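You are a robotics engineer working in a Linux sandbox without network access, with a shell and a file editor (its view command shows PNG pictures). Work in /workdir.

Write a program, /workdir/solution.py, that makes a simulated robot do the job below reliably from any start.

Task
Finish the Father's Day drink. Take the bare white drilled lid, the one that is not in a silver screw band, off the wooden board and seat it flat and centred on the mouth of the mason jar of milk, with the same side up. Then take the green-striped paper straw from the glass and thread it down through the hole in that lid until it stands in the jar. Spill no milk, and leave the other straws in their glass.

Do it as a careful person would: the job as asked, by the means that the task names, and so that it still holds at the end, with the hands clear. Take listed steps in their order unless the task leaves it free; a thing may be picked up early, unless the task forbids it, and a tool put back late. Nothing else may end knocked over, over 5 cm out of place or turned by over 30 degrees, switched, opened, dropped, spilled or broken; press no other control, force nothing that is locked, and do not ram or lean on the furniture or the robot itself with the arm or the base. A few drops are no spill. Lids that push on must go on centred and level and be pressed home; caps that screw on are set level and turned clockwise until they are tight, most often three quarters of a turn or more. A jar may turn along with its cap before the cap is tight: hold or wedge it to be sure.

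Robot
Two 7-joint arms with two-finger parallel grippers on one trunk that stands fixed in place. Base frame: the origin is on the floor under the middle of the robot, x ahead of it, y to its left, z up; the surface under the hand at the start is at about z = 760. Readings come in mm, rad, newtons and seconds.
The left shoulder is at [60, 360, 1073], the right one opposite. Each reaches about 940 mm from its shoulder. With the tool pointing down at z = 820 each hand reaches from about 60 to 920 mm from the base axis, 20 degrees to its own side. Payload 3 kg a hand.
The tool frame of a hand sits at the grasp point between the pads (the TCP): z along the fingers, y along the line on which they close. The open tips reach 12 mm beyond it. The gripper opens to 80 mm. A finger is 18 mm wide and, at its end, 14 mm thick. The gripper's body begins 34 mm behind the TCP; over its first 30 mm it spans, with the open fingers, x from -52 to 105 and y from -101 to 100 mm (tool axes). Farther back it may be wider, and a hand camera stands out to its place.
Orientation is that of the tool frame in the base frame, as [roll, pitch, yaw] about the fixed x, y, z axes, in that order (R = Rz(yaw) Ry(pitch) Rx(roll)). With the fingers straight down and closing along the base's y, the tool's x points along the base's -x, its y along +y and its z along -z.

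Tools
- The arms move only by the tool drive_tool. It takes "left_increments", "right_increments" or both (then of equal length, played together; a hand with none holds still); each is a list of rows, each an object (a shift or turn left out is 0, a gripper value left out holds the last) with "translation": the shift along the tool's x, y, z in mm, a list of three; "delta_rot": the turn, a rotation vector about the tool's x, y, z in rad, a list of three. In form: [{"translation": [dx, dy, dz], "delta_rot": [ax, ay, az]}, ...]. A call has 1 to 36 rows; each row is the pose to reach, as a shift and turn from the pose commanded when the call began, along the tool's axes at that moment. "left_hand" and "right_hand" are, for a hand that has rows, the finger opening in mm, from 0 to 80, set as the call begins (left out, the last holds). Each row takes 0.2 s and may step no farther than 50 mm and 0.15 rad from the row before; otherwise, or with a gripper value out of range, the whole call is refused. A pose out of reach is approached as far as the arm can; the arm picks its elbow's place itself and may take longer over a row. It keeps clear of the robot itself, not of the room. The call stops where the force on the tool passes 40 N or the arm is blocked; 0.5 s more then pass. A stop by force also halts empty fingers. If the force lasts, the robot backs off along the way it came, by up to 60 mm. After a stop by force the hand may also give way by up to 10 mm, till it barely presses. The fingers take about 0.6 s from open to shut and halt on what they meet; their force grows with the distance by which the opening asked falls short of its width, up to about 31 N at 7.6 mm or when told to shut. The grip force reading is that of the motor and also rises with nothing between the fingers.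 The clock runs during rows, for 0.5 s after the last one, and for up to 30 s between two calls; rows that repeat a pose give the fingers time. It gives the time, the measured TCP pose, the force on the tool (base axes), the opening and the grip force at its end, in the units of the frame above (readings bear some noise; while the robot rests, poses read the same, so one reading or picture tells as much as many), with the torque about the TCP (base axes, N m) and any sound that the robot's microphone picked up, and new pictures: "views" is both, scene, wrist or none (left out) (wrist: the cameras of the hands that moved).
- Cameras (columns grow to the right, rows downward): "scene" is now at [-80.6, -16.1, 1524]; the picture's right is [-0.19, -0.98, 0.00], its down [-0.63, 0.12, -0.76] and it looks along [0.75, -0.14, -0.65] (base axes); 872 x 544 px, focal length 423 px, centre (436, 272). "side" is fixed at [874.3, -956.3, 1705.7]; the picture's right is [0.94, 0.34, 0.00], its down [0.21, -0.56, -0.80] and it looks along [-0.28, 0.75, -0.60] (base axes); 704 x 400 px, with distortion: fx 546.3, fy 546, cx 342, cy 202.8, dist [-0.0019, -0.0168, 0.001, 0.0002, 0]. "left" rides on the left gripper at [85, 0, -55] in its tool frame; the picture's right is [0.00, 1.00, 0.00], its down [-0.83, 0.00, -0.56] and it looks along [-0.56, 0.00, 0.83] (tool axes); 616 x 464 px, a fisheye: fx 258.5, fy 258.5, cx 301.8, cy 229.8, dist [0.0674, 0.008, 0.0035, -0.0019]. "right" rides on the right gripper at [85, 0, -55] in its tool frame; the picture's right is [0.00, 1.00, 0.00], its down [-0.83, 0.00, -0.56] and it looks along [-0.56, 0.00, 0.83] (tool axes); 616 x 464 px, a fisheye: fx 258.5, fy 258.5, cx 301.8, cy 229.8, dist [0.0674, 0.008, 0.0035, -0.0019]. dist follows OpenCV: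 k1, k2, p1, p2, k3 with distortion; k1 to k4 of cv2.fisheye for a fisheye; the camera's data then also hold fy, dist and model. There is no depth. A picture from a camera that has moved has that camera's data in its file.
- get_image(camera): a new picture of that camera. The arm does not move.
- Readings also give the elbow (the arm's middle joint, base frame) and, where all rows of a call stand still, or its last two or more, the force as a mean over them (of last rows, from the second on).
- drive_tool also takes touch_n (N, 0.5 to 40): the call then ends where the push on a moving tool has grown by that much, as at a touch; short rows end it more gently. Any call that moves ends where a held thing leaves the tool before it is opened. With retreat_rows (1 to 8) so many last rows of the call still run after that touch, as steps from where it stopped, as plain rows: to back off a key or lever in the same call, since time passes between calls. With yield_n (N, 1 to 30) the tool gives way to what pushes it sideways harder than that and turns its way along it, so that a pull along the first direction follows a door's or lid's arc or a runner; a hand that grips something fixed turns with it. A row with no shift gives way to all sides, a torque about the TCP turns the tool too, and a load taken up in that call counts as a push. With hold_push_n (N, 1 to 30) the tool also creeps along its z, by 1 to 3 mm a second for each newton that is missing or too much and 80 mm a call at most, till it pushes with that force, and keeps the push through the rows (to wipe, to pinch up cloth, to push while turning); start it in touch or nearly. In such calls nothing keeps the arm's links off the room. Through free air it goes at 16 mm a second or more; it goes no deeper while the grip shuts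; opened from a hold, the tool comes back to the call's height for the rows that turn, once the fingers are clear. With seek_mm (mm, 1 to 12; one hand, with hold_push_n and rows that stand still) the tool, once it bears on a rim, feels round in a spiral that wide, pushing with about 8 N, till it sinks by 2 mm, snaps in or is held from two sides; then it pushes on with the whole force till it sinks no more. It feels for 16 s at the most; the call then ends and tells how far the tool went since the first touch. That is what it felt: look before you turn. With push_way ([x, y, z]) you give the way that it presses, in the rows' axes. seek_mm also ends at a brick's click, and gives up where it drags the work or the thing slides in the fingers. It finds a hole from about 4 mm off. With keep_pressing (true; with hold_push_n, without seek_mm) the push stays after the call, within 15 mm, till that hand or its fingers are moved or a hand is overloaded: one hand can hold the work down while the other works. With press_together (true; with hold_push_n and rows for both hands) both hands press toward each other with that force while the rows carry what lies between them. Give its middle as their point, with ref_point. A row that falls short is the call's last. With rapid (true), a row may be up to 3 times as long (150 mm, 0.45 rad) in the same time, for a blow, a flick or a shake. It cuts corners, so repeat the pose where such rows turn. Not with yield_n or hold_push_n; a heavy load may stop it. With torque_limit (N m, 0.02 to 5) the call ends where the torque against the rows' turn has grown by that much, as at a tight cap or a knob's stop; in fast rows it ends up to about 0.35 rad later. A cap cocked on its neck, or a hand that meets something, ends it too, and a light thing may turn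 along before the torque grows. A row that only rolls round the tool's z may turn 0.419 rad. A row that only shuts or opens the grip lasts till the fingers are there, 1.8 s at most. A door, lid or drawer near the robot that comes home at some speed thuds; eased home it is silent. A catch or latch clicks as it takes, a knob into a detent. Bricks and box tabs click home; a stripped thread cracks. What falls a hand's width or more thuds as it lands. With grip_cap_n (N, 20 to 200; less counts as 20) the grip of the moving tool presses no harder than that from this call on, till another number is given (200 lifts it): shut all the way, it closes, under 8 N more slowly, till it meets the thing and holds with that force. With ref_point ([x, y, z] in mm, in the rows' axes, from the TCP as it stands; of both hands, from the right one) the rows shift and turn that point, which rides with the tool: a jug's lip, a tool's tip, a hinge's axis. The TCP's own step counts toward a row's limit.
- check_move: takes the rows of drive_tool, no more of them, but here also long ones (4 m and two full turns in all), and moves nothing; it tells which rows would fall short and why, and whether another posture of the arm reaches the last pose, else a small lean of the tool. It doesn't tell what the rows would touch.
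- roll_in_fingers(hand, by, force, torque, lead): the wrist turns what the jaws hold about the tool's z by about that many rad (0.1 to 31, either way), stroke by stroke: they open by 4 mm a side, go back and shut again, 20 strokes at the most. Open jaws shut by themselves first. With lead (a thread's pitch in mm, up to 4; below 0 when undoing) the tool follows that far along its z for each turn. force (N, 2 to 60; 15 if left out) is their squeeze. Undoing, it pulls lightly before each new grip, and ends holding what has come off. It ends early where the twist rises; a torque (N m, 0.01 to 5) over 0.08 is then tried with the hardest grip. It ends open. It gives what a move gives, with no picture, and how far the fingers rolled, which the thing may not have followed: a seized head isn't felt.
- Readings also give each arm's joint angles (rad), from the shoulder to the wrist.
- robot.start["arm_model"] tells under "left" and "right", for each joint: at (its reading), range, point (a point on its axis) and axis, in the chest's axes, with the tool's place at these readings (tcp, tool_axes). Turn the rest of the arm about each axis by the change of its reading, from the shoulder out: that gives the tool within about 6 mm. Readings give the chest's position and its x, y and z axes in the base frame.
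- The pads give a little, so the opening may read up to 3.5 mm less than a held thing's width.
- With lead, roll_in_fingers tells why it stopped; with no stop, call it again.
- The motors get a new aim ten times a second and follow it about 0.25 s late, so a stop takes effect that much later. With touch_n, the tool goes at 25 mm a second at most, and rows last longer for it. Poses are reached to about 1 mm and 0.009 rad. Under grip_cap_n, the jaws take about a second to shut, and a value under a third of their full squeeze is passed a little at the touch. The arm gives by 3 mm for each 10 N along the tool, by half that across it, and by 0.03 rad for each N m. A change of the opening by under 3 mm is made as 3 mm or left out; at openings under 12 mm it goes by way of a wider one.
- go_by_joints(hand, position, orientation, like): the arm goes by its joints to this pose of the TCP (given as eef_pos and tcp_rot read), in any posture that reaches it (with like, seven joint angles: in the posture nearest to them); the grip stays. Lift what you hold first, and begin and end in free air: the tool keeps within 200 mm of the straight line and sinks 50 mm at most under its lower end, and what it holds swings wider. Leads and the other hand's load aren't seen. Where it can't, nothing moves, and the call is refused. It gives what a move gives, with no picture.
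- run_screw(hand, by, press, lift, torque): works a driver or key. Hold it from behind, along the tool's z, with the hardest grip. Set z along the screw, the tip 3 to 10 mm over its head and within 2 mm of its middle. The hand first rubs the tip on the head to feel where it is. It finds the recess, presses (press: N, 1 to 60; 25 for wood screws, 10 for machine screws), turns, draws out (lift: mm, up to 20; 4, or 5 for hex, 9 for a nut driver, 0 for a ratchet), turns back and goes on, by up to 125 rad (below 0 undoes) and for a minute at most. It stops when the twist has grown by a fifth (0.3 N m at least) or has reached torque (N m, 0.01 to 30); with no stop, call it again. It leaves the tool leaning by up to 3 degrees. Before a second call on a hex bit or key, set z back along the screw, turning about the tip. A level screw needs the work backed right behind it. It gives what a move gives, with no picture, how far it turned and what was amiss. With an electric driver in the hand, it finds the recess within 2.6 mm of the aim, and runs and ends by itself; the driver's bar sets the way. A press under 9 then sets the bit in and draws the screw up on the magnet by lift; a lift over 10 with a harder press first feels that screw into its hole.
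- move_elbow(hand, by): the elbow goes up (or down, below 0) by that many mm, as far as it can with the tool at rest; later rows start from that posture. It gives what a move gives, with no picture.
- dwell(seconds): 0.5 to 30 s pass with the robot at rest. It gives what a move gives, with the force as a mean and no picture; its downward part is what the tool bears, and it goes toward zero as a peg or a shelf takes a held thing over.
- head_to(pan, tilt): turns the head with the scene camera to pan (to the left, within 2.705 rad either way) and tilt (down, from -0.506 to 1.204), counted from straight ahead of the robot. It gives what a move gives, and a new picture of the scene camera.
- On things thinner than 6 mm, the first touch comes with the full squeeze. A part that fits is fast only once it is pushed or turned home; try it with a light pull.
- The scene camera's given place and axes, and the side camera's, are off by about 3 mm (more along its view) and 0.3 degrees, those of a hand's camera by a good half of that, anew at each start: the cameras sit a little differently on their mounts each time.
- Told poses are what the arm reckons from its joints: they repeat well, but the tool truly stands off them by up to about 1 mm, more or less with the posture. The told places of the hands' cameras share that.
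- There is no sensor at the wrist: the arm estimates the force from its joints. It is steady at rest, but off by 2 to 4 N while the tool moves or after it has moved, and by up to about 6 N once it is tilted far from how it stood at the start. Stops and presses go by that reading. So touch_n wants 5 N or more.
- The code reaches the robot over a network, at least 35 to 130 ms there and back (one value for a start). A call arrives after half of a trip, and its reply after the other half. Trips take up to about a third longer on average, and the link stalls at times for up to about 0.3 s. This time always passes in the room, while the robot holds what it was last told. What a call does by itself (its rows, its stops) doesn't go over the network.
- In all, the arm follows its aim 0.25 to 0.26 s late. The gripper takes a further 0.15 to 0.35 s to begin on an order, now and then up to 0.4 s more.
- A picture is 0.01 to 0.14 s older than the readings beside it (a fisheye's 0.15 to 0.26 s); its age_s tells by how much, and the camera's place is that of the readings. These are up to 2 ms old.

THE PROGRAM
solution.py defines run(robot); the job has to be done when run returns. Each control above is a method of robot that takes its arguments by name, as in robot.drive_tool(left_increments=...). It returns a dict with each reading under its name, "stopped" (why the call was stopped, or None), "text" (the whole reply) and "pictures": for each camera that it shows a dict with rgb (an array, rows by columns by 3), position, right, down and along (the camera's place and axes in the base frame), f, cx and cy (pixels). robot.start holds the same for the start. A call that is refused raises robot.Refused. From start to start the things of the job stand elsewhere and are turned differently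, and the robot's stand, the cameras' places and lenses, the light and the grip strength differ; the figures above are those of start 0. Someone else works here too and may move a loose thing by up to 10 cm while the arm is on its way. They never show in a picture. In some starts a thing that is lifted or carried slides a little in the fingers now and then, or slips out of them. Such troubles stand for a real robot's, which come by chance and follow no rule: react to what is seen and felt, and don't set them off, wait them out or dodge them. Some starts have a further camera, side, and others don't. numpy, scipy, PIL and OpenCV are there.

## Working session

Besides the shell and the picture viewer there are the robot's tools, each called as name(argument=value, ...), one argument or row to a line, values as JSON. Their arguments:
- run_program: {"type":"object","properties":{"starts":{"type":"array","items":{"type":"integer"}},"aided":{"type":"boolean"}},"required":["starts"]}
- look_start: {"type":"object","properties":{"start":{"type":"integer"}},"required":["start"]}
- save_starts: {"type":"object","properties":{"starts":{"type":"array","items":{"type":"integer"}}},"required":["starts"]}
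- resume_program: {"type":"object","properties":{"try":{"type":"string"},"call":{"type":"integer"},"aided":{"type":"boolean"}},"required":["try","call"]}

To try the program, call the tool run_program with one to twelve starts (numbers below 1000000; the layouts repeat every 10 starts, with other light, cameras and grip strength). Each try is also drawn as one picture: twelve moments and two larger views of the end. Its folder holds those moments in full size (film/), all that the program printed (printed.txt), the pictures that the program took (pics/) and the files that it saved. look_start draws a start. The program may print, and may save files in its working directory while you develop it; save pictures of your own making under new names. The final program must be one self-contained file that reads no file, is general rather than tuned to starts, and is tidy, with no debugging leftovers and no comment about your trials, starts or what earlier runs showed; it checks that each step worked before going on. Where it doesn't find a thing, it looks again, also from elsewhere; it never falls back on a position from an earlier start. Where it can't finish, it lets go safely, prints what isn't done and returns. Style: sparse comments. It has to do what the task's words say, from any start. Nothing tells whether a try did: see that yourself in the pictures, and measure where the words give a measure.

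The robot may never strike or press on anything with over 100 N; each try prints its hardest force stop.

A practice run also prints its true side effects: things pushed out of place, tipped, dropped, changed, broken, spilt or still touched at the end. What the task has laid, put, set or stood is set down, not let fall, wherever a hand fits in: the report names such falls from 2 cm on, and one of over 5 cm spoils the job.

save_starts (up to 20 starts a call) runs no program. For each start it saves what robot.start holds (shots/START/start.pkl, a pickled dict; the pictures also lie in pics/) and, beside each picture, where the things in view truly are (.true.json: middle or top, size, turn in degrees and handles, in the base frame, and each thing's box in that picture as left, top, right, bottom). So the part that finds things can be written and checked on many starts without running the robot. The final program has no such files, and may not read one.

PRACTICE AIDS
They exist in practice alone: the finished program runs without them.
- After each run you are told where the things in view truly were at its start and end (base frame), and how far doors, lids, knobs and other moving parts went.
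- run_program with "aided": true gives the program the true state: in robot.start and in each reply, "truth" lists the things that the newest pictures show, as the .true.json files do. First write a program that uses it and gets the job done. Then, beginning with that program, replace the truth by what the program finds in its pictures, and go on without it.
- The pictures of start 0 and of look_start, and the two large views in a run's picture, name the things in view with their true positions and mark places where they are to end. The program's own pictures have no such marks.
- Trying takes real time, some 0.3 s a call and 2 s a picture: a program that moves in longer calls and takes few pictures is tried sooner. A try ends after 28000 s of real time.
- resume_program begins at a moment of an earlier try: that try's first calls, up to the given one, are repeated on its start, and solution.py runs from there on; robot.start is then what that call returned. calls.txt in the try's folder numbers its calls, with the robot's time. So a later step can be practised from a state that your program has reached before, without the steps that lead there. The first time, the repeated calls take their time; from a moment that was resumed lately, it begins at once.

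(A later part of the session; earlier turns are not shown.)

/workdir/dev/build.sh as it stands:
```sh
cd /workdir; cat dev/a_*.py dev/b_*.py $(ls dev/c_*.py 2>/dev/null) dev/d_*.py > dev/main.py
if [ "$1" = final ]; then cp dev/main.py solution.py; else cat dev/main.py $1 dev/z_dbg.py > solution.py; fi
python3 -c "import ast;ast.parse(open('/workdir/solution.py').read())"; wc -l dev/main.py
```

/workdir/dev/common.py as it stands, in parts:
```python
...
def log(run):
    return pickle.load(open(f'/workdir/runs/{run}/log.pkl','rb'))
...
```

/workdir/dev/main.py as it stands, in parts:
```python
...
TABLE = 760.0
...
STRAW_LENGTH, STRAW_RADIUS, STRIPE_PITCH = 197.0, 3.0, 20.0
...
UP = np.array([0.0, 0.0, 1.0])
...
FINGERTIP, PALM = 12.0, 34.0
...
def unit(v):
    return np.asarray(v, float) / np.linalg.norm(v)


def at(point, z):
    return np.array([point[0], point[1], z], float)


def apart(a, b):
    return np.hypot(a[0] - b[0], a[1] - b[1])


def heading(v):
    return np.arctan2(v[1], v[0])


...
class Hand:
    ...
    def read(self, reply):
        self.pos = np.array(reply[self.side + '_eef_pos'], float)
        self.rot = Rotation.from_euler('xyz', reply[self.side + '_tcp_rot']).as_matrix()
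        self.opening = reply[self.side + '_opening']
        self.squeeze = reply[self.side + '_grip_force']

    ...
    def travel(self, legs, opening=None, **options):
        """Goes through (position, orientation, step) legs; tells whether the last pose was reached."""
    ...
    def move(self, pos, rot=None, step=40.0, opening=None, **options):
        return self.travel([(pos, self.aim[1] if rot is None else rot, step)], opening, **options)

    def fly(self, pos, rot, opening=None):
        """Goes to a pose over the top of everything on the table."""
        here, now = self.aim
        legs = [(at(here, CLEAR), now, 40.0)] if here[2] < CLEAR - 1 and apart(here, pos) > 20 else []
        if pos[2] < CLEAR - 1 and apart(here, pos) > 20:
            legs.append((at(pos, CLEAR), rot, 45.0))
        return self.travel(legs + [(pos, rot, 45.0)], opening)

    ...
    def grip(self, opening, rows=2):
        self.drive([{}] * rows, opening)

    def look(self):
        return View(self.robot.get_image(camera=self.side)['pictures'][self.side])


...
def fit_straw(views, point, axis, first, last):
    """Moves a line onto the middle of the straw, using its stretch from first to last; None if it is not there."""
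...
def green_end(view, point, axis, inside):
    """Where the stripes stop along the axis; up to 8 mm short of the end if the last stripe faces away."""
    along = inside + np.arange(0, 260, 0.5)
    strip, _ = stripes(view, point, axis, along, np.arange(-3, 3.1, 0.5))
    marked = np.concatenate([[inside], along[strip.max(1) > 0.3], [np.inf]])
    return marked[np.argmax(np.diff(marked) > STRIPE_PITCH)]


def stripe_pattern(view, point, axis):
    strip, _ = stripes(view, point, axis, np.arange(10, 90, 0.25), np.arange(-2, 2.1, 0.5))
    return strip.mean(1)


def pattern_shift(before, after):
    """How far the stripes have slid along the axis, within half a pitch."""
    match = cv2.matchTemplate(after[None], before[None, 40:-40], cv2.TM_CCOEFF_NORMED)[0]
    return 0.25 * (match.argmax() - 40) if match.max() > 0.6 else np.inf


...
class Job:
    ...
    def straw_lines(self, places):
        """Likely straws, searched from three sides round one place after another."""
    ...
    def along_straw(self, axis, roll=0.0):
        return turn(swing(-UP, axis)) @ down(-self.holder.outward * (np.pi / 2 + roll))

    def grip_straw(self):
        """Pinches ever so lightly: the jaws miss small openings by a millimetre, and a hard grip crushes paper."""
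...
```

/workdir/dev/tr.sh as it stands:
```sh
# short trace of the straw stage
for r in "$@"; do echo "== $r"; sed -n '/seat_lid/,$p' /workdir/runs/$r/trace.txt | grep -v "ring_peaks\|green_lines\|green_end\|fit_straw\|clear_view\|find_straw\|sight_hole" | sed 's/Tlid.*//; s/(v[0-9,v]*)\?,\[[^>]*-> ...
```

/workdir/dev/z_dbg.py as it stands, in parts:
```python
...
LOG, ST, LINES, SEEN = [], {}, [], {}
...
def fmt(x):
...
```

View /workdir/runs/036_start31/film.png

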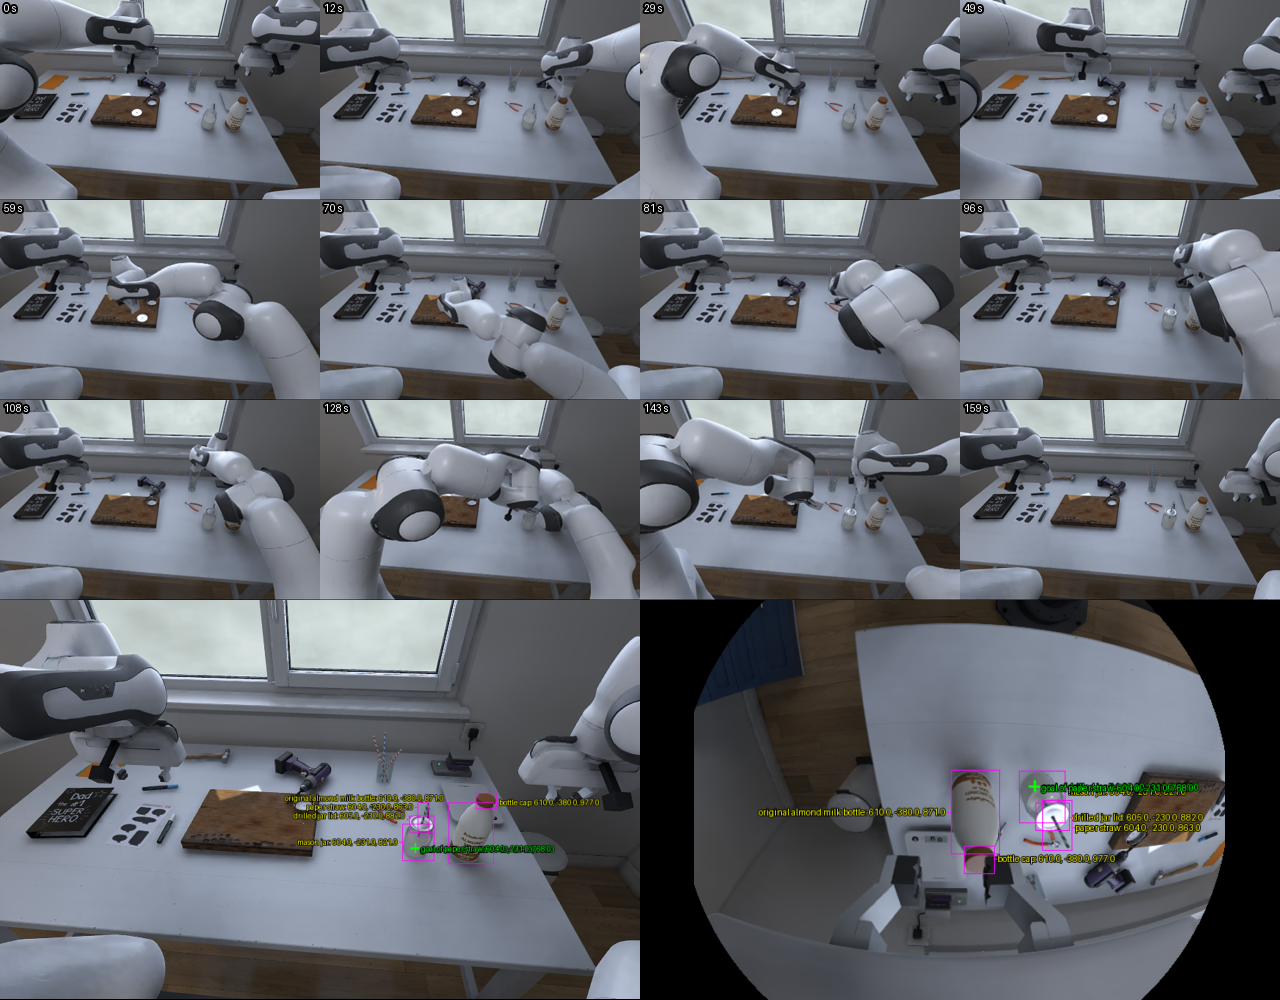

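```bash
cd /workdir && sed -n '/seat_lid/,$p' runs/036_start31/trace.txt | cut -c1-200 | head -40; cat > dev/v5.py <<'E'
import sys
from common import *
r=sys.argv[1]
L=log(r)
for i,e in enumerate(L):
    S=[(t['name'],t['centre'],t.get('tilt')) for t in (e['truth'] or []) if 'straw' in t['name'] or 'glass' in t['name']]
    print(i,e['tag'],round(e['st']['t'],1),S)
E
cd dev; python3 v5.py 036_start31 | tail -22; ls ../runs/036_start31/film
```

```text
  96.1 seat_lid: () -> None  Tlid=[605.0, -231.0, 882.0]/0
 103.2 green_lines ((v18,v19,v20),([ 570. -480.],[1130.   80.])) -> (([ 913.8 -190.3  941.4],[ 0.416  0.12  -0.901])) 
 110.3 fit_straw ((v21,v22,v23),[ 913.8 -190.3  941.4],[ 0.416  0.12  -0.901],0,130) -> ([ 916.7 -190.3  942.8],[ 0.404  0.134 -0.905])  Tstraw=[952.0, -176.0, 858.0]/25
 110.3 green_end (v21,[ 916.7 -190.3  942.8],[-0.404 -0.134  0.905],-40) -> -3.00 
 110.3 green_end (v22,[ 916.7 -190.3  942.8],[-0.404 -0.134  0.905],-40) -> -2.50 
 110.3 green_end (v23,[ 916.7 -190.3  942.8],[-0.404 -0.134  0.905],-40) -> 0.00 
 110.3 find_straw: (,([ 850. -200.  760.],[ 600. -200.  760.],[850. 200. 760.],[600. 200. 760.])) -> ([ 916.7 -190.3  942.8],[ 0.404  0.134 -0.905])  Tstraw=[952.0, -176.0, 858.0]/25
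 113.7 ring_peaks  -> ((0.96,[ 605.2 -235.4  882. ])) 
 113.7 concentric (v24,[ 605.2 -235.4  882. ],3.00,5.50) -> ([ 605.9 -234.6  882. ],0.85) 
 113.7 clear_view: (,right,(([ 605.2 -232.4 1099. ],A),([ 605.2 -232.4 1099. ],A),([ 605.2 -232.4 1099. ],A))) -> (v24,[ 605.9 -234.6  882. ]) 
 118.9 ring_peaks  -> ((0.88,[ 602.9 -230.1  882. ])) 
 118.9 concentric (v25,[ 602.9 -230.1  882. ],3.00,5.50) -> ([ 602.4 -230.6  882. ],0.90) 
 118.9 clear_view: (,left,(([ 533.4 -160.  1009.4],A),([ 549.7 -147.  1009.4],A),([ 517.2 -180.2 1009.4],A))) -> (v25,[ 602.4 -230.6  882. ]) 
 118.9 sight_hole: () -> None 
 122.8 fit_straw ((v26),[ 916.7 -190.3  942.8],[ 0.404  0.134 -0.905],0,100) -> ([ 916.  -190.3  942.5],[ 0.401  0.135 -0.906])  Tstraw=[952.0, -176.0, 858.0]/25
 122.8 green_end (v26,[ 916.  -190.3  942.5],[-0.401 -0.135  0.906],-40) -> 2.00  (5.5 0.5) (5.5 1.2)
 129.9 grip_straw: () -> True  Tstraw=[954.0, -175.0, 859.0]/25
 129.9 pick_straw: (,[ 916.7 -190.3  942.8],[ 0.404  0.134 -0.905]) -> True  Tstraw=[954.0, -175.0, 859.0]/25
 135.5 fit_straw ((v27,v28),[ 605.4 -233.7 1080.6],[-0.002 -0.002 -1.   ],15,90) -> ([ 607.3 -232.8 1080.6],[ 0.001  0.099 -0.995])  Tstraw=[605.0, -223.0, 1014.0]/6
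 135.5 fit_straw ((v27,v28),[ 607.3 -232.8 1080.6],[ 0.001  0.099 -0.995],15,215) -> ([ 607.4 -232.9 1080.6],[-0.001  0.1   -0.995])  Tstraw=[605.0, -223.0, 1014.0]/6
 135.5 green_end (v28,[ 607.4 -232.9 1080.6],[-0.001  0.1   -0.995],80) -> 168.00 
 135.5 sight_straw: () -> ([ 607.3 -215.8  910.4],[-0.001  0.1   -0.995],v27)  Tstraw=[605.0, -223.0, 1014.0]/6
 135.5 ring_peaks  -> ((0.97,[ 607.4 -234.2  882. ])) 
 137.4 fit_straw ((v29,v30),[ 604.5 -234.7 1067.7],[ 0.003 -0.101 -0.995],15,90) -> ([ 606.1 -234.6 1067.7],[ 0.001  0.005 -1.   ])  Tstraw=[605.0, -230.0, 1000.0]/0
 137.4 fit_straw ((v29,v30),[ 606.1 -234.6 1067.7],[ 0.001  0.005 -1.   ],15,215) -> ([ 605.9 -234.2 1067.7],[ 0.004 -0.002 -1.   ])  Tstraw=[605.0, -230.0, 1000.0]/0
 137.4 green_end (v30,[ 605.9 -234.2 1067.7],[ 0.004 -0.002 -1.   ],80) -> 169.50 
 137.4 sight_straw: () -> ([ 606.7 -234.6  895.2],[ 0.004 -0.002 -1.   ],v29)  Tstraw=[605.0, -230.0, 1000.0]/0
 137.4 ring_peaks  -> ((0.88,[ 605.9 -234.2  882. ])) 
 139.6 pattern_shift (A,A) -> -0.50 
 141.6 pattern_shift (A,A) -> -0.75 
 141.6 probe_hole: (,[ 604.5 -234.7 1065.5],A,v29) -> True 
 141.6 feed_straw: () -> 172.52  Tstraw=[604.0, -230.0, 976.0]/0
 151.7 thread_straw: () -> None  Tstraw=[604.0, -230.0, 863.0]/0
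11 overviews 51.0 [('paper straw', [952.0, -176.0, 858.0], 25)]
12 pinpoint 58.8 [('paper straw', [952.0, -176.0, 858.0], 25)]
13 pinpoint 65.3 [('paper straw', [952.0, -176.0, 858.0], 25), ('paper straw', [953.0, -143.0, 859.0], 24), ('paper straw', [988.0, -144.0, 858.0], 25)]
14 pick_lid 69.1 [('paper straw', [952.0, -176.0, 858.0], 25)]
15 seat_lid 79.4 [('paper straw', [952.0, -176.0, 858.0], 25), ('paper straw', [953.0, -143.0, 859.0], 24), ('straw glass', [970.0, -160.0, 813.0], 0), ('paper straw', [987.0, -177.0, 859.0], 24), ('paper straw', [988.0, -144.0, 858.0], 25)]
16 pinpoint 90.6 [('paper straw', [952.0, -176.0, 858.0], 25), ('paper straw', [953.0, -143.0, 859.0], 24), ('paper straw', [987.0, -177.0, 859.0], 24), ('paper straw', [988.0, -144.0, 858.0], 25), ('straw glass', [970.0, -160.0, 813.0], 0)]
17 pinpoint 96.1 [('paper straw', [952.0, -176.0, 858.0], 25), ('paper straw', [953.0, -143.0, 859.0], 24), ('paper straw', [987.0, -177.0, 859.0], 24), ('paper straw', [988.0, -144.0, 858.0], 25), ('straw glass', [970.0, -160.0, 813.0], 0)]
18 straw_lines 99.8 [('paper straw', [952.0, -176.0, 858.0], 25), ('paper straw', [953.0, -143.0, 859.0], 24), ('paper straw', [987.0, -177.0, 859.0], 24), ('paper straw', [988.0, -144.0, 858.0], 25), ('straw glass', [970.0, -160.0, 813.0], 0)]
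19 straw_lines 101.4 [('paper straw', [952.0, -176.0, 858.0], 25), ('paper straw', [953.0, -143.0, 859.0], 24), ('paper straw', [987.0, -177.0, 859.0], 24), ('paper straw', [988.0, -144.0, 858.0], 25), ('straw glass', [970.0, -160.0, 813.0], 0)]
20 straw_lines 103.2 [('paper straw', [952.0, -176.0, 858.0], 25), ('paper straw', [953.0, -143.0, 859.0], 24), ('paper straw', [988.0, -144.0, 858.0], 25), ('paper straw', [987.0, -177.0, 859.0], 24), ('straw glass', [970.0, -160.0, 813.0], 0)]
21 find_straw 105.4 [('paper straw', [952.0, -176.0, 858.0], 25), ('paper straw', [953.0, -143.0, 859.0], 24), ('paper straw', [987.0, -177.0, 859.0], 24), ('paper straw', [988.0, -144.0, 858.0], 25), ('straw glass', [970.0, -160.0, 813.0], 0)]
22 find_straw 107.8 [('paper straw', [952.0, -176.0, 858.0], 25), ('paper straw', [953.0, -143.0, 859.0], 24), ('paper straw', [987.0, -177.0, 859.0], 24), ('paper straw', [988.0, -144.0, 858.0], 25), ('straw glass', [970.0, -160.0, 813.0], 0)]
23 find_straw 110.3 [('paper straw', [952.0, -176.0, 858.0], 25), ('paper straw', [953.0, -143.0, 859.0], 24), ('paper straw', [987.0, -177.0, 859.0], 24), ('paper straw', [988.0, -144.0, 858.0], 25), ('straw glass', [970.0, -160.0, 813.0], 0)]
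24 clear_view 113.7 [('paper straw', [952.0, -176.0, 858.0], 25), ('paper straw', [953.0, -143.0, 859.0], 24)]
25 clear_view 118.9 [('paper straw', [952.0, -176.0, 858.0], 25), ('paper straw', [953.0, -143.0, 859.0], 24)]
26 pick_straw 122.8 [('paper straw', [952.0, -176.0, 858.0], 25), ('paper straw', [953.0, -143.0, 859.0], 24), ('paper straw', [987.0, -177.0, 859.0], 24), ('paper straw', [988.0, -144.0, 858.0], 25), ('straw glass', [970.0, -160.0, 813.0], 0)]
27 sight_straw 135.5 [('paper straw', [605.0, -223.0, 1014.0], 6), ('paper straw', [951.0, -171.0, 857.0], 27), ('paper straw', [976.0, -138.0, 858.0], 26)]
28 sight_straw 135.5 [('paper straw', [605.0, -223.0, 1014.0], 6), ('paper straw', [951.0, -171.0, 857.0], 27), ('paper straw', [976.0, -138.0, 858.0], 26)]
29 sight_straw 137.4 [('paper straw', [605.0, -231.0, 1000.0], 0), ('paper straw', [951.0, -171.0, 857.0], 27), ('paper straw', [976.0, -138.0, 858.0], 26), ('paper straw', [991.0, -152.0, 857.0], 26)]
30 sight_straw 137.4 [('paper straw', [605.0, -230.0, 1000.0], 0), ('paper straw', [951.0, -171.0, 857.0], 27), ('paper straw', [976.0, -138.0, 858.0], 26), ('paper straw', [991.0, -152.0, 857.0], 26)]
31 probe_hole 139.6 [('paper straw', [605.0, -229.0, 982.0], 0), ('paper straw', [951.0, -171.0, 857.0], 27), ('paper straw', [976.0, -138.0, 858.0], 26), ('paper straw', [991.0, -152.0, 857.0], 26), ('straw glass', [970.0, -160.0, 813.0], 0)]
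32 probe_hole 141.6 [('paper straw', [604.0, -230.0, 976.0], 0), ('paper straw', [951.0, -171.0, 857.0], 27), ('paper straw', [976.0, -138.0, 858.0], 26), ('paper straw', [991.0, -152.0, 857.0], 26), ('straw glass', [970.0, -160.0, 813.0], 0)]
00_0s.png
01_12s.png
02_29s.png
03_49s.png
04_59s.png
05_70s.png
06_81s.png
07_96s.png
08_108s.png
09_128s.png
10_143s.png
11_159s.png
```

```bash
cd /workdir/dev && cat > v6.py <<'E'
import sys,os,re
from common import *
for r in sys.argv[1:]:
    r=os.path.basename(r)
    L=log(r)
    G=[t['centre'] for e in L for t in (e['truth'] or []) if t['name']=='straw glass']
    if not G: print(r,'no glass'); continue
    g=np.array(G[0])
    def others(es):
        best=[]
        for e in es:
            S=[t for t in (e['truth'] or []) if t['name']=='paper straw' and np.hypot(*(np.array(t['centre'])-g)[:2])<40 and t['centre'][2]<870]
            if len(S)>=len(best): best=S
        return sorted([(int(round(np.degrees(np.arctan2(t['centre'][1]-g[1],t['centre'][0]-g[0])))),int(round(np.hypot(*(np.array(t['centre'])-g)[:2]))),t['tilt']) for t in best])
    k=[i for i,e in enumerate(L) if e['tag']=='sight_straw']
    if not k: continue
    tr=open(f'../runs/{r}/trace.txt').read()
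    m=re.search(r'sight_straw: \(\) -> \(\[.*?\],(\[.*?\])',tr); p=re.search(r'pick_straw: \(,(\[.*?\]),(\[.*?\])',tr)
    print(r,'glass',g[:2],np.array(G[-1])[:2],'\n   before',others(L[:k[0]]),'after',others(L[k[0]:]),'\n   axis',m and m.group(1),'top',p and (np.array(p.group(1)[1:-1].split(),float)-g*[1,1,0]).round(1),p and p.group(2))
E
python3 v6.py ../runs/033_* ../runs/035_* ../runs/036_*; python3 -c "
from common import *
L=log('036_start31')
for t in L[21]['truth']:
    if 'straw' in t['name']: print(t)
"
```

```text
033_start21 glass [ 970. -160.] [ 970. -160.] 
   before [(-138, 24, 25), (-45, 24, 24), (42, 24, 25), (135, 24, 24)] after [(-45, 24, 24), (135, 24, 24)] 
   axis None top [-54.9 -33.2 950. ] [ 0.387  0.127 -0.913]
033_start25 glass [ 920. -210.] [ 920. -210.] 
   before [(-138, 24, 25), (-45, 24, 24), (42, 24, 25), (135, 24, 24)] after [(135, 24, 25)] 
   axis None top [-56.8 -32.6 949.2] [ 0.401  0.13  -0.907]
033_start28 glass [ 870. -160.] [ 870. -160.] 
   before [(-138, 24, 25), (-45, 24, 24), (42, 24, 25), (137, 23, 24)] after [] 
   axis None top [-57.3 -30.3 947.7] [ 0.401  0.134 -0.906]
035_start21 glass [ 970. -160.] [ 970. -160.] 
   before [(-138, 24, 25), (-45, 24, 24), (42, 24, 25), (135, 24, 24)] after [(-45, 24, 25), (42, 24, 25), (133, 23, 25)] 
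   axis [ 0.007  0.015 -1.   ] top [-54.8 -32.9 949. ] [ 0.392  0.125 -0.912]
035_start24 glass [ 870. -160.] [ 870. -160.] 
   before [(-138, 24, 25), (-45, 24, 24), (42, 24, 25), (135, 24, 24)] after [(-43, 23, 25), (42, 24, 26), (133, 23, 25)] 
   axis [ 0.01   0.074 -0.997] top [-54.4 -32.2 949.5] [ 0.398  0.132 -0.908]
035_start28 glass [ 870. -160.] [ 870. -160.] 
   before [(-138, 24, 25), (-45, 24, 24), (42, 24, 25), (137, 23, 24)] after [(133, 23, 25)] 
   axis [ 0.003  0.06  -0.998] top [-56.8 -30.6 947.9] [ 0.406  0.135 -0.904]
035_start29 glass [ 970. -210.] [ 970. -210.] 
   before [(-138, 24, 25), (-45, 24, 24), (42, 24, 25), (137, 23, 24)] after [(-52, 23, 25), (40, 23, 26), (124, 23, 26)] 
   axis [ 0.004  0.063 -0.998] top [-53.8 -26.5 940.7] [ 0.402  0.13  -0.906]
036_start30 glass [ 870. -210.] [ 870. -210.] 
   before [(-138, 24, 25), (-45, 24, 24), (42, 24, 25), (137, 23, 24)] after [(128, 23, 25)] 
   axis [ 0.001  0.034 -0.999] top [-56.7 -31.4 946.1] [ 0.396  0.133 -0.908]
036_start31 glass [ 970. -160.] [ 970. -160.] 
   before [(-138, 24, 25), (-45, 24, 24), (42, 24, 25), (135, 24, 24)] after [(-150, 22, 27), (21, 22, 26), (75, 23, 26)] 
   axis [-0.001  0.1   -0.995] top [-53.3 -30.3 942.8] [ 0.404  0.134 -0.905]
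036_start32 glass [ 870. -160.] [ 870. -160.] 
   before [(-138, 24, 25), (-45, 24, 24), (42, 24, 25), (137, 23, 24)] after [(119, 23, 26)] 
   axis [ 0.003  0.026 -1.   ] top [-60.9 -25.8 949.3] [ 0.4    0.13  -0.907]
036_start33 glass [ 920. -210.] [ 920. -210.] 
   before [(-138, 24, 25), (-45, 24, 24), (42, 24, 25), (137, 23, 24)] after [(131, 23, 25)] 
   axis [ 0.     0.068 -0.998] top [-55.9 -29.1 946.8] [ 0.396  0.131 -0.909]
036_start36 glass [ 920. -160.] [ 920. -160.] 
   before [(-138, 24, 25), (-45, 24, 24), (42, 24, 25), (135, 24, 24)] after [] 
   axis [ 0.005  0.046 -0.999] top [-57.9 -28.6 945.2] [ 0.403  0.13  -0.906]
036_start37 glass [ 920. -210.] [ 920. -210.] 
   before [(-138, 24, 25), (-45, 24, 24), (42, 24, 25), (137, 23, 24)] after [] 
   axis [ 0.001  0.075 -0.997] top [-53.2 -29.5 944.7] [ 0.405  0.128 -0.905]
{'name': 'paper straw', 'centre': [952.0, -176.0, 858.0], 'size': [6.0, 6.0, 197.0], 'yaw': -156.0, 'tilt': 25, 'foot_top_z': [768.0, 949.0]}
{'name': 'paper straw', 'centre': [953.0, -143.0, 859.0], 'size': [6.0, 6.0, 197.0], 'yaw': 110.0, 'tilt': 24, 'foot_top_z': [768.0, 950.0]}
{'name': 'paper straw', 'centre': [987.0, -177.0, 859.0], 'size': [6.0, 6.0, 197.0], 'yaw': -70.0, 'tilt': 24, 'foot_top_z': [768.0, 950.0]}
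{'name': 'paper straw', 'centre': [988.0, -144.0, 858.0], 'size': [6.0, 6.0, 197.0], 'yaw': 24.0, 'tilt': 25, 'foot_top_z': [768.0, 949.0]}
{'name': 'straw glass', 'centre': [970.0, -160.0, 813.0], 'size': [66.0, 64.0, 105.0], 'yaw': -90.0, 'tilt': 0, 'foot_top_z': [760.0, 865.0]}
```

```bash
cd /workdir && for r in 036_start31 036_start32 036_start37 036_start30; do echo $r; grep "seat_lid" runs/$r/trace.txt | cut -c1-40;  grep -n "get_image" runs/$r/calls.txt | cut -c1-60 | sed -n '7,16p' | tr '\n' ';'; echo; done; head -5 runs/036_start31/calls.txt | cut -c1-200
```

```text
036_start31
  96.1 seat_lid: () -> None  Tlid=[605.0
25:25 51.1 s get_image;26:26 51.2 s get_image;27:27 51.2 s get_image;30:30 58.9 s get_image;32:32 65.4 s get_image;34:34 69.2 s get_image;40:40 79.4 s get_image;45:45 90.6 s get_image;47:47 96.1 s get_image;49:49 99.8 s get_image;
036_start32
  57.4 seat_lid: () -> None  Tlid=[467.0
15:15 29.4 s get_image;17:17 32.4 s get_image;23:23 42.6 s get_image;28:28 52.0 s get_image;30:30 57.5 s get_image;33:33 64.6 s get_image;35:35 66.4 s get_image;37:37 68.2 s get_image;39:39 70.1 s get_image;41:41 72.5 s get_image;
036_start37
  55.6 seat_lid: () -> None  Tlid=[480.0
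19:19 40.4 s get_image;24:24 50.1 s get_image;26:26 55.7 s get_image;29:29 63.1 s get_image;31:31 64.9 s get_image;33:33 66.7 s get_image;35:35 69.0 s get_image;37:37 71.5 s get_image;39:39 74.2 s get_image;42:42 78.3 s get_image;
036_start30
  56.1 seat_lid: () -> None  Tlid=[461.0
19:19 40.9 s get_image;24:24 50.7 s get_image;26:26 56.3 s get_image;29:29 63.6 s get_image;31:31 65.3 s get_image;33:33 67.2 s get_image;35:35 69.4 s get_image;37:37 72.0 s get_image;39:39 74.5 s get_image;42:42 78.5 s get_image;
1 2.8 s drive_tool
2 6.3 s drive_tool
3 6.4 s get_image
4 12.2 s drive_tool
5 12.2 s get_image
```

```bash
cd /workdir && cat > dev/x3.py <<'E'

def mkjob(robot):
    job = Job.__new__(Job); job.robot = robot
    job.left, job.right = job.hands = Hand(robot, 'left'), Hand(robot, 'right')
    job.overview = job.jar = job.carrier = job.holder = None
    return job
def straws(tag):
    T = ST.get('truth') or []
    G = [t['centre'] for t in T if t['name'] == 'straw glass']
    if G: straws.g = np.array(G[0])
    g = straws.g
    print(tag, sorted((int(np.degrees(heading(np.array(t['centre']) - g))), int(apart(t['centre'], g)), t['tilt'], int(t['yaw']), int(t['centre'][2])) for t in T if t['name'] == 'paper straw'))
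def run(robot):
    job = mkjob(robot); hand = job.holder = job.right
    top, axis = next(job.straw_lines([np.array([850., -200, TABLE])])); straws('start')
    for trial in range(3):
        views = []
        g0 = -np.pi / 2 + heading(axis)
        for roll in (g0 + np.pi, g0 + np.pi / 2, g0):
            hand.fly(top - 70 * axis, job.along_straw(axis, roll), 26); views.append(hand.look())
        top, axis = fit_straw(views, top, axis, 0, 130)
        ends = [green_end(view, top, -axis, -40) for view in views]
        top = top - max(ends) * axis
        rot = job.along_straw(axis, g0)
        print('top', top - straws.g * [1, 1, 0], fmt(axis), ends)
        hand.move(top - 20 * axis, rot, step=25); hand.move(top + 25 * axis, rot, step=8)
        t = ST['t']; job.grip_straw(); hand.look(); straws('gripped %.0f' % (ST['t'] - t))
        n = unit(UP - axis[2] * axis); here = hand.aim[0]
        legs = [(here - 15 * axis + 3 * n, rot, 5), (here - 110 * axis + 3 * n, rot, 12)]
        hand.travel(legs); hand.look(); straws('out')
        hand.travel([(here - 15 * axis + 3 * n, rot, 12), (here, rot, 5)]); hand.grip(26); hand.move(top - 70 * axis); hand.look(); straws('back')
E
bash dev/build.sh dev/x3.py
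```

```text
652 dev/main.py
```

resume_program(
  try="036_start31",
  call=46,
  aided=true,
)

```text
start 31: the program ran to its end; ended at 188 s after 59 calls; force stops 0; side effects: none; picture: runs/037_start31/film.png
truly, at the start (base frame, mm): drilled jar lid middle [650.0, 220.0, 795.0], turned -90.0 degrees; mason jar middle [604.0, -231.0, 821.0], turned -24.0 degrees; paper straw middle [952.0, -176.0, 858.0], turned -156.0 degrees; bottle cap middle [610.0, -380.0, 977.0], turned -105.0 degrees; original almond milk bottle middle [610.0, -380.0, 871.0], turned -105.0 degrees; screw band middle [753.0, 133.0, 801.0], turned -15.0 degrees; pilot-holed jar lid middle [753.0, 133.0, 796.0], turned -15.0 degrees; pine backing board middle [691.0, 290.0, 776.0], turned -90.0 degrees; drill chuck middle [853.0, 144.0, 796.0], turned to -0.0 degrees (shut 0.0, open 360.0)
truly, at the end (base frame, mm): drilled jar lid middle [605.0, -231.0, 882.0], turned -90.0 degrees; mason jar middle [604.0, -231.0, 821.0], turned -24.0 degrees; paper straw middle [950.0, -171.0, 858.0], turned -137.0 degrees; paper straw middle [956.0, -142.0, 858.0], turned 111.0 degrees; paper straw middle [985.0, -178.0, 858.0], turned -69.0 degrees; paper straw middle [988.0, -146.0, 858.0], turned 25.0 degrees; straw glass middle [970.0, -160.0, 813.0], turned -90.0 degrees; wire clippers middle [799.0, -161.0, 765.0], turned 70.0 degrees; clippers handle middle [763.0, -150.0, 765.0], turned to 20.0 degrees (shut 0.0, open 20.0); centre punch middle [766.0, -298.0, 765.0], turned -15.0 degrees; bottle cap middle [610.0, -380.0, 977.0], turned -105.0 degrees; drill speed switch middle [915.0, 81.0, 794.0], slid to 0.0 (shut 0.0, open 9.0); kitchen scale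 middle [850.0, -465.0, 769.0], turned -90.0 degrees; original almond milk bottle middle [610.0, -380.0, 871.0], turned -105.0 degrees; cordless drill middle [968.0, 155.0, 794.0], turned 153.0 degrees; drill direction switch middle [949.0, 131.0, 798.0], slid to 4.0 (shut -4.0, open 4.0)
truly, parts that move: drill chuck turns from 0 (shut) to 360 (open) degrees: -0 at the start, -0 to -0 on the way, -0 at the end; clippers handle turns from 0 (shut) to 20 (open) degrees: 20 at the start, 20 to 20 on the way, 20 at the end; kitchen scale tare button slides from 0 (shut) to 2 (open) mm: -0 at the start, -0 to -0 on the way, -0 at the end; drill trigger slides from 0 (shut) to 7 (open) mm: -0 at the start, -0 to -0 on the way, -0 at the end; drill direction switch slides from -4 (shut) to 4 (open) mm: 4 at the start, 4 to 4 on the way, 4 at the end; drill speed switch slides from 0 (shut) to 9 (open) mm: 0 at the start, 0 to 0 on the way, 0 at the end
start [(-138, 24, 25, -156, 858), (-45, 24, 24, -70, 859), (41, 24, 25, 24, 858), (135, 24, 24, 110, 859)]
top [-53.1 -29.1 942.2] [ 0.404  0.132 -0.905] [np.float64(-8.0), np.float64(-9.5), np.float64(-10.0)]
gripped 5 [(-133, 23, 25, -139, 859), (-46, 23, 25, -70, 859), (39, 23, 25, 24, 858), (133, 23, 25, 110, 859)]
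out [(-151, 64, 25, -139, 959), (-46, 23, 25, -70, 859), (39, 23, 25, 24, 858), (133, 23, 25, 110, 859)]
back [(-140, 23, 26, -137, 858), (-46, 23, 25, -70, 859), (39, 23, 25, 24, 858), (133, 23, 25, 110, 859)]
top [-55.  -27.1 942.7] [ 0.416  0.115 -0.902] [np.float64(1.0), np.float64(0.5), np.float64(-1.5)]
gripped 2 [(-135, 24, 25, -137, 859), (-46, 23, 25, -70, 859), (37, 22, 26, 25, 858), (133, 23, 25, 110, 859)]
out [(-154, 65, 25, -137, 958), (-46, 23, 25, -70, 859), (37, 22, 26, 25, 858), (133, 23, 25, 110, 859)]
back [(-147, 22, 26, -130, 858), (-50, 23, 25, -70, 858), (37, 22, 26, 25, 858), (129, 23, 25, 111, 858)]
top [-58.7 -20.3 942.9] [ 0.433  0.082 -0.898] [np.float64(1.0), np.float64(-1.5), np.float64(-1.0)]
gripped 2 [(-145, 23, 26, -139, 858), (-50, 23, 25, -69, 858), (37, 22, 26, 25, 858), (129, 23, 25, 111, 858)]
out [(-161, 67, 26, -139, 958), (-50, 23, 25, -69, 858), (37, 22, 26, 25, 858), (129, 23, 25, 111, 858)]
back [(-151, 22, 26, -137, 858), (-50, 23, 25, -69, 858), (37, 22, 26, 25, 858), (127, 22, 25, 111, 858)]
t=188 pics=21 real=152
```

```bash
cd /workdir && bash dev/tr.sh 036_start30 036_start33 036_start36 036_start37 | grep -v concentric | cut -c1-140
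```

```text
== 036_start30
 56.1 seat_lid: () -> None 
 126.6 grip_straw: () -> True Tstraw=[852.0, -225.0, 858.0]/25
 126.6 pick_straw: (,[ 813.3 -241.4 946.1],[ 0.396 0.133 -0.908]) -> True Tstraw=[852.0, -225.0, 858.0]/25
 131.2 sight_straw: () -> ([462.1 -86.1 906.1],[ 0.001 0.034 -0.999],v21) Tstraw=[462.0, -90.0, 1007.0]/2
 132.6 sight_straw: () -> ([461.1 -94.9 895.6],[-0.002 0.006 -1. ],v23) Tstraw=[461.0, -96.0, 998.0]/0
 134.9 pattern_shift (A,A) -> 0.50 
 137.1 pattern_shift (A,A) -> 0.25 
 137.1 probe_hole: (,[ 461. -100. 1068.6],A,v23) -> True 
 137.1 feed_straw: () -> 175.62 Tstraw=[461.0, -97.0, 969.0]/1
 147.2 thread_straw: () -> None Tstraw=[461.0, -98.0, 863.0]/0
== 036_start33
 54.7 seat_lid: () -> None 
 114.0 grip_straw: () -> True Tstraw=[903.0, -226.0, 858.0]/26
 114.0 pick_straw: (,[ 864.1 -239.1 946.8],[ 0.396 0.131 -0.909]) -> True Tstraw=[903.0, -226.0, 858.0]/26
 118.6 sight_straw: () -> ([ 517.4 -100.8 904.4],[ 0. 0.068 -0.998],v21) Tstraw=[516.0, -106.0, 1008.0]/4
 119.9 sight_straw: () -> ([ 516.1 -108.3 895.5],[-0.002 -0.004 -1. ],v23) Tstraw=[515.0, -105.0, 1000.0]/0
 122.2 pattern_shift (A,A) -> -6.25 
 123.9 probe_hole: (,[ 515.7 -101.6 1071.7],A,v23) -> False 
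 123.9 sight_straw: () -> ([ 516.2 -107.8 915.1],[-0.001 -0.009 -1. ],v26) Tstraw=[515.0, -105.0, 1019.0]/0
 127.0 pattern_shift (A,A) -> 0.00 
 129.2 pattern_shift (A,A) -> 0.00 
 129.2 probe_hole: (,[ 515.6 -102.2 1065.2],A,v26) -> True 
 129.2 feed_straw: () -> 172.21 Tstraw=[516.0, -105.0, 975.0]/0
 139.5 thread_straw: () -> None Tstraw=[515.0, -104.0, 863.0]/0
== 036_start36
 54.9 seat_lid: () -> None 
 115.2 grip_straw: () -> True Tstraw=[902.0, -175.0, 858.0]/26
 115.2 pick_straw: (,[ 862.1 -188.6 945.2],[ 0.403 0.13 -0.906]) -> True Tstraw=[902.0, -175.0, 858.0]/26
 119.8 sight_straw: () -> ([491.7 -79. 906.7],[ 0.005 0.046 -0.999],v21) Tstraw=[493.0, -87.0, 1006.0]/3
 121.0 sight_straw: () -> ([492.6 -91.4 895.7],[-0.001 -0.006 -1. ],v23) Tstraw=[495.0, -94.0, 995.0]/0
 123.3 pattern_shift (A,A) -> -6.75 
 124.9 probe_hole: (,[ 493.8 -93.5 1067.6],A,v23) -> False 
 124.9 sight_straw: () -> ([492. -90.3 914.7],[-0.003 0.004 -1. ],v26) Tstraw=[494.0, -94.0, 1014.0]/0
 127.7 pattern_shift (A,A) -> -1.00 
 130.0 pattern_shift (A,A) -> -5.25 
 131.6 probe_hole: (,[ 493.7 -92.8 1060.6],A,v26) -> False 
 131.6 sight_straw: () -> ([492.4 -89.4 909.2],[-0.001 0.007 -1. ],v30) Tstraw=[494.0, -93.0, 1009.0]/1
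 134.2 pattern_shift (A,A) -> 1.00 
 136.1 STOP stopped in row 6 (right hand): the force on the tool changed by as muc
 136.1 short right [ 493.8 -92.4 1043. ] at [ 494. -91.9 1045.6] F [0.7, 0.9, 0.6] call 94
 137.5 probe_hole: (,[ 493.8 -92.4 1057.2],A,v30) -> False 
 137.5 sight_straw: () -> ([492.6 -89.9 908. ],[ 0.001 -0.002 -1. ],v33) Tstraw=[494.0, -93.0, 1008.0]/0
 139.9 pattern_shift (A,A) -> 0.25 
 142.2 pattern_shift (A,A) -> 0.50 
 142.2 probe_hole: (,[ 494.1 -94. 1057.2],A,v33) -> True 
 142.2 feed_straw: () -> 165.00 Tstraw=[495.0, -95.0, 978.0]/0
 152.5 thread_straw: () -> None Tstraw=[495.0, -94.0, 863.0]/0
== 036_start37
 55.6 seat_lid: () -> None 
 119.5 grip_straw: () -> True Tstraw=[905.0, -227.0, 858.0]/26
 119.5 pick_straw: (,[ 866.8 -239.5 944.7],[ 0.405 0.128 -0.905]) -> True Tstraw=[905.0, -227.0, 858.0]/26
 124.4 sight_straw: () -> ([486.3 -86.1 906.4],[ 0.001 0.075 -0.997],v21) Tstraw=[483.0, -86.0, 1011.0]/5
 126.0 sight_straw: () -> ([483.7 -85.9 895.5],[ 0.002 -0.001 -1. ],v23) Tstraw=[480.0, -78.0, 1001.0]/0
 128.6 pattern_shift (A,A) -> -1.75 
 130.3 probe_hole: (,[ 480. -73.2 1069. ],A,v23) -> False 
 130.3 sight_straw: () -> ([483.5 -86.3 910.8],[ 0.002 0.001 -1. ],v26) Tstraw=[480.0, -79.0, 1016.0]/0
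 133.5 pattern_shift (A,A) -> 0.25 
 135.9 pattern_shift (A,A) -> 0.25 
 135.9 probe_hole: (,[ 480.2 -73.2 1066.5],A,v26) -> True 
 135.9 feed_straw: () -> 173.53 Tstraw=[480.0, -79.0, 975.0]/0
 146.2 thread_straw: () -> None Tstraw=[478.0, -79.0, 863.0]/0
```

```bash
cd /workdir && cat > dev/x4.py <<'E'

def run(robot):
    H, W = Hand(robot, 'right'), Hand(robot, 'left')
    H.move(H.pos + [6, 0, 0])
    base = H.aim[0]; low = 882 + STRAW_LENGTH - PALM
    for dz, guard in ((6, None), (3, None), (1, None), (-1, None), (-8, 7), (-8, 8)):
        v = H.look(); before = stripe_pattern(v, H.pos, H.rot[:, 2])
        ok = H.move(at(base, low + dz), step=1 if guard else 3, **({'touch_n': guard} if guard else {}))
        F = ST['right_ft_force']
        v = H.look()
        print(dz, guard, ok, 'z', round(H.pos[2] - low, 1), 'F', F, 'slide', pattern_shift(before, stripe_pattern(v, H.pos, H.rot[:, 2])), SEEN['paper straw']['centre'], SEEN['paper straw'].get('foot_top_z'), SEEN['drilled jar lid']['centre'], H.opening, H.squeeze)
        if guard: H.move(at(base, low + 6))
    H.move(at(base, low + 12))
E
bash dev/build.sh dev/x4.py; sed -n 72,80p runs/035_start21/calls.txt
```

```text
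652 dev/main.py
72 133.8 s drive_tool
73 133.9 s get_image
74 133.9 s get_image
75 135.0 s drive_tool
76 135.0 s get_image
77 135.1 s get_image
78 137.5 s drive_tool
79 137.6 s get_image
80 139.4 s drive_tool
```

resume_program(
  try="035_start21",
  call=77,
  aided=true,
)

```text
start 21: the program ran to its end; ended at 150 s after 22 calls; force stops 0; side effects: straw is still touched; straw does not stay where it was left; picture: runs/038_start21/film.png
truly, at the start (base frame, mm): drilled jar lid middle [650.0, 220.0, 795.0], turned -90.0 degrees; mason jar middle [604.0, -231.0, 821.0], turned -24.0 degrees; paper straw middle [952.0, -176.0, 858.0], turned -156.0 degrees; bottle cap middle [610.0, -380.0, 977.0], turned -105.0 degrees; screw band middle [753.0, 133.0, 801.0], turned -15.0 degrees; pilot-holed jar lid middle [753.0, 133.0, 796.0], turned -15.0 degrees; pine backing board middle [691.0, 290.0, 776.0], turned -90.0 degrees; original almond milk bottle middle [610.0, -380.0, 871.0], turned -105.0 degrees; drill chuck middle [853.0, 144.0, 796.0], turned to -0.0 degrees (shut 0.0, open 360.0); drill speed switch middle [915.0, 81.0, 794.0], slid to 0.0 (shut 0.0, open 9.0)
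truly, at the end (base frame, mm): drilled jar lid middle [604.0, -231.0, 882.0], turned -90.0 degrees; mason jar middle [604.0, -231.0, 821.0], turned -24.0 degrees; paper straw middle [611.0, -233.0, 992.0], turned -158.0 degrees; bottle cap middle [610.0, -380.0, 977.0], turned -105.0 degrees; original almond milk bottle middle [610.0, -380.0, 871.0], turned -105.0 degrees; clippers handle middle [763.0, -150.0, 765.0], turned to 20.0 degrees (shut 0.0, open 20.0); centre punch middle [766.0, -298.0, 765.0], turned -15.0 degrees; wire clippers middle [799.0, -161.0, 765.0], turned 70.0 degrees; paper straw middle [954.0, -143.0, 859.0], turned 110.0 degrees; screw band middle [753.0, 133.0, 801.0], turned -15.0 degrees; pilot-holed jar lid middle [753.0, 133.0, 796.0], turned -15.0 degrees; kitchen scale tare button middle [764.0, -520.0, 779.0], slid to -0.0 (shut 0.0, open 2.0); paper straw middle [987.0, -177.0, 859.0], turned -70.0 degrees; paper straw middle [988.0, -144.0, 858.0], turned 24.0 degrees; kitchen scale middle [850.0, -465.0, 769.0], turned -90.0 degrees; straw glass middle [970.0, -160.0, 813.0], turned -90.0 degrees
truly, parts that move: drill chuck turns from 0 (shut) to 360 (open) degrees: -0 at the start, -0 to -0 on the way, -0 at the end; drill speed switch slides from 0 (shut) to 9 (open) mm: 0 at the start, 0 to 0 on the way, 0 at the end; clippers handle turns from 0 (shut) to 20 (open) degrees: 20 at the start, 20 to 20 on the way, 20 at the end; kitchen scale tare button slides from 0 (shut) to 2 (open) mm: -0 at the start, -0 to -0 on the way, -0 at the end; drill trigger slides from 0 (shut) to 7 (open) mm: -0 at the start, -0 to -0 on the way, -0 at the end; drill direction switch slides from -4 (shut) to 4 (open) mm: 4 at the start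, 4 to 4 on the way, 4 at the end
6 None True z 5.7 F [0.0, -0.5, 0.3] slide -9.25 [611.0, -231.0, 982.0] [883.0, 1080.0] [605.0, -231.0, 882.0] 5.5 0.7
3 None True z 3.1 F [-0.6, -0.1, 1.6] slide -2.0 [611.0, -231.0, 982.0] [883.0, 1080.0] [605.0, -231.0, 882.0] 5.5 1.5
1 None True z 1.4 F [-0.6, -0.2, 1.4] slide -2.0 [611.0, -231.0, 982.0] [883.0, 1080.0] [605.0, -231.0, 882.0] 5.5 1.3
-1 None True z 1.0 F [-1.4, 0.1, 5.6] slide -0.25 [612.0, -232.0, 982.0] [883.0, 1080.0] [605.0, -231.0, 882.0] 5.5 1.2
-8 7 False z 0.4 F [-0.6, 0.3, 0.8] slide 0.0 [612.0, -232.0, 982.0] [883.0, 1080.0] [604.0, -231.0, 882.0] 5.5 1.0
-8 8 False z 1.0 F [-0.7, 0.5, 0.8] slide 0.0 [611.0, -233.0, 982.0] [883.0, 1080.0] [604.0, -231.0, 882.0] 5.5 1.5
t=150 pics=12 real=53
```

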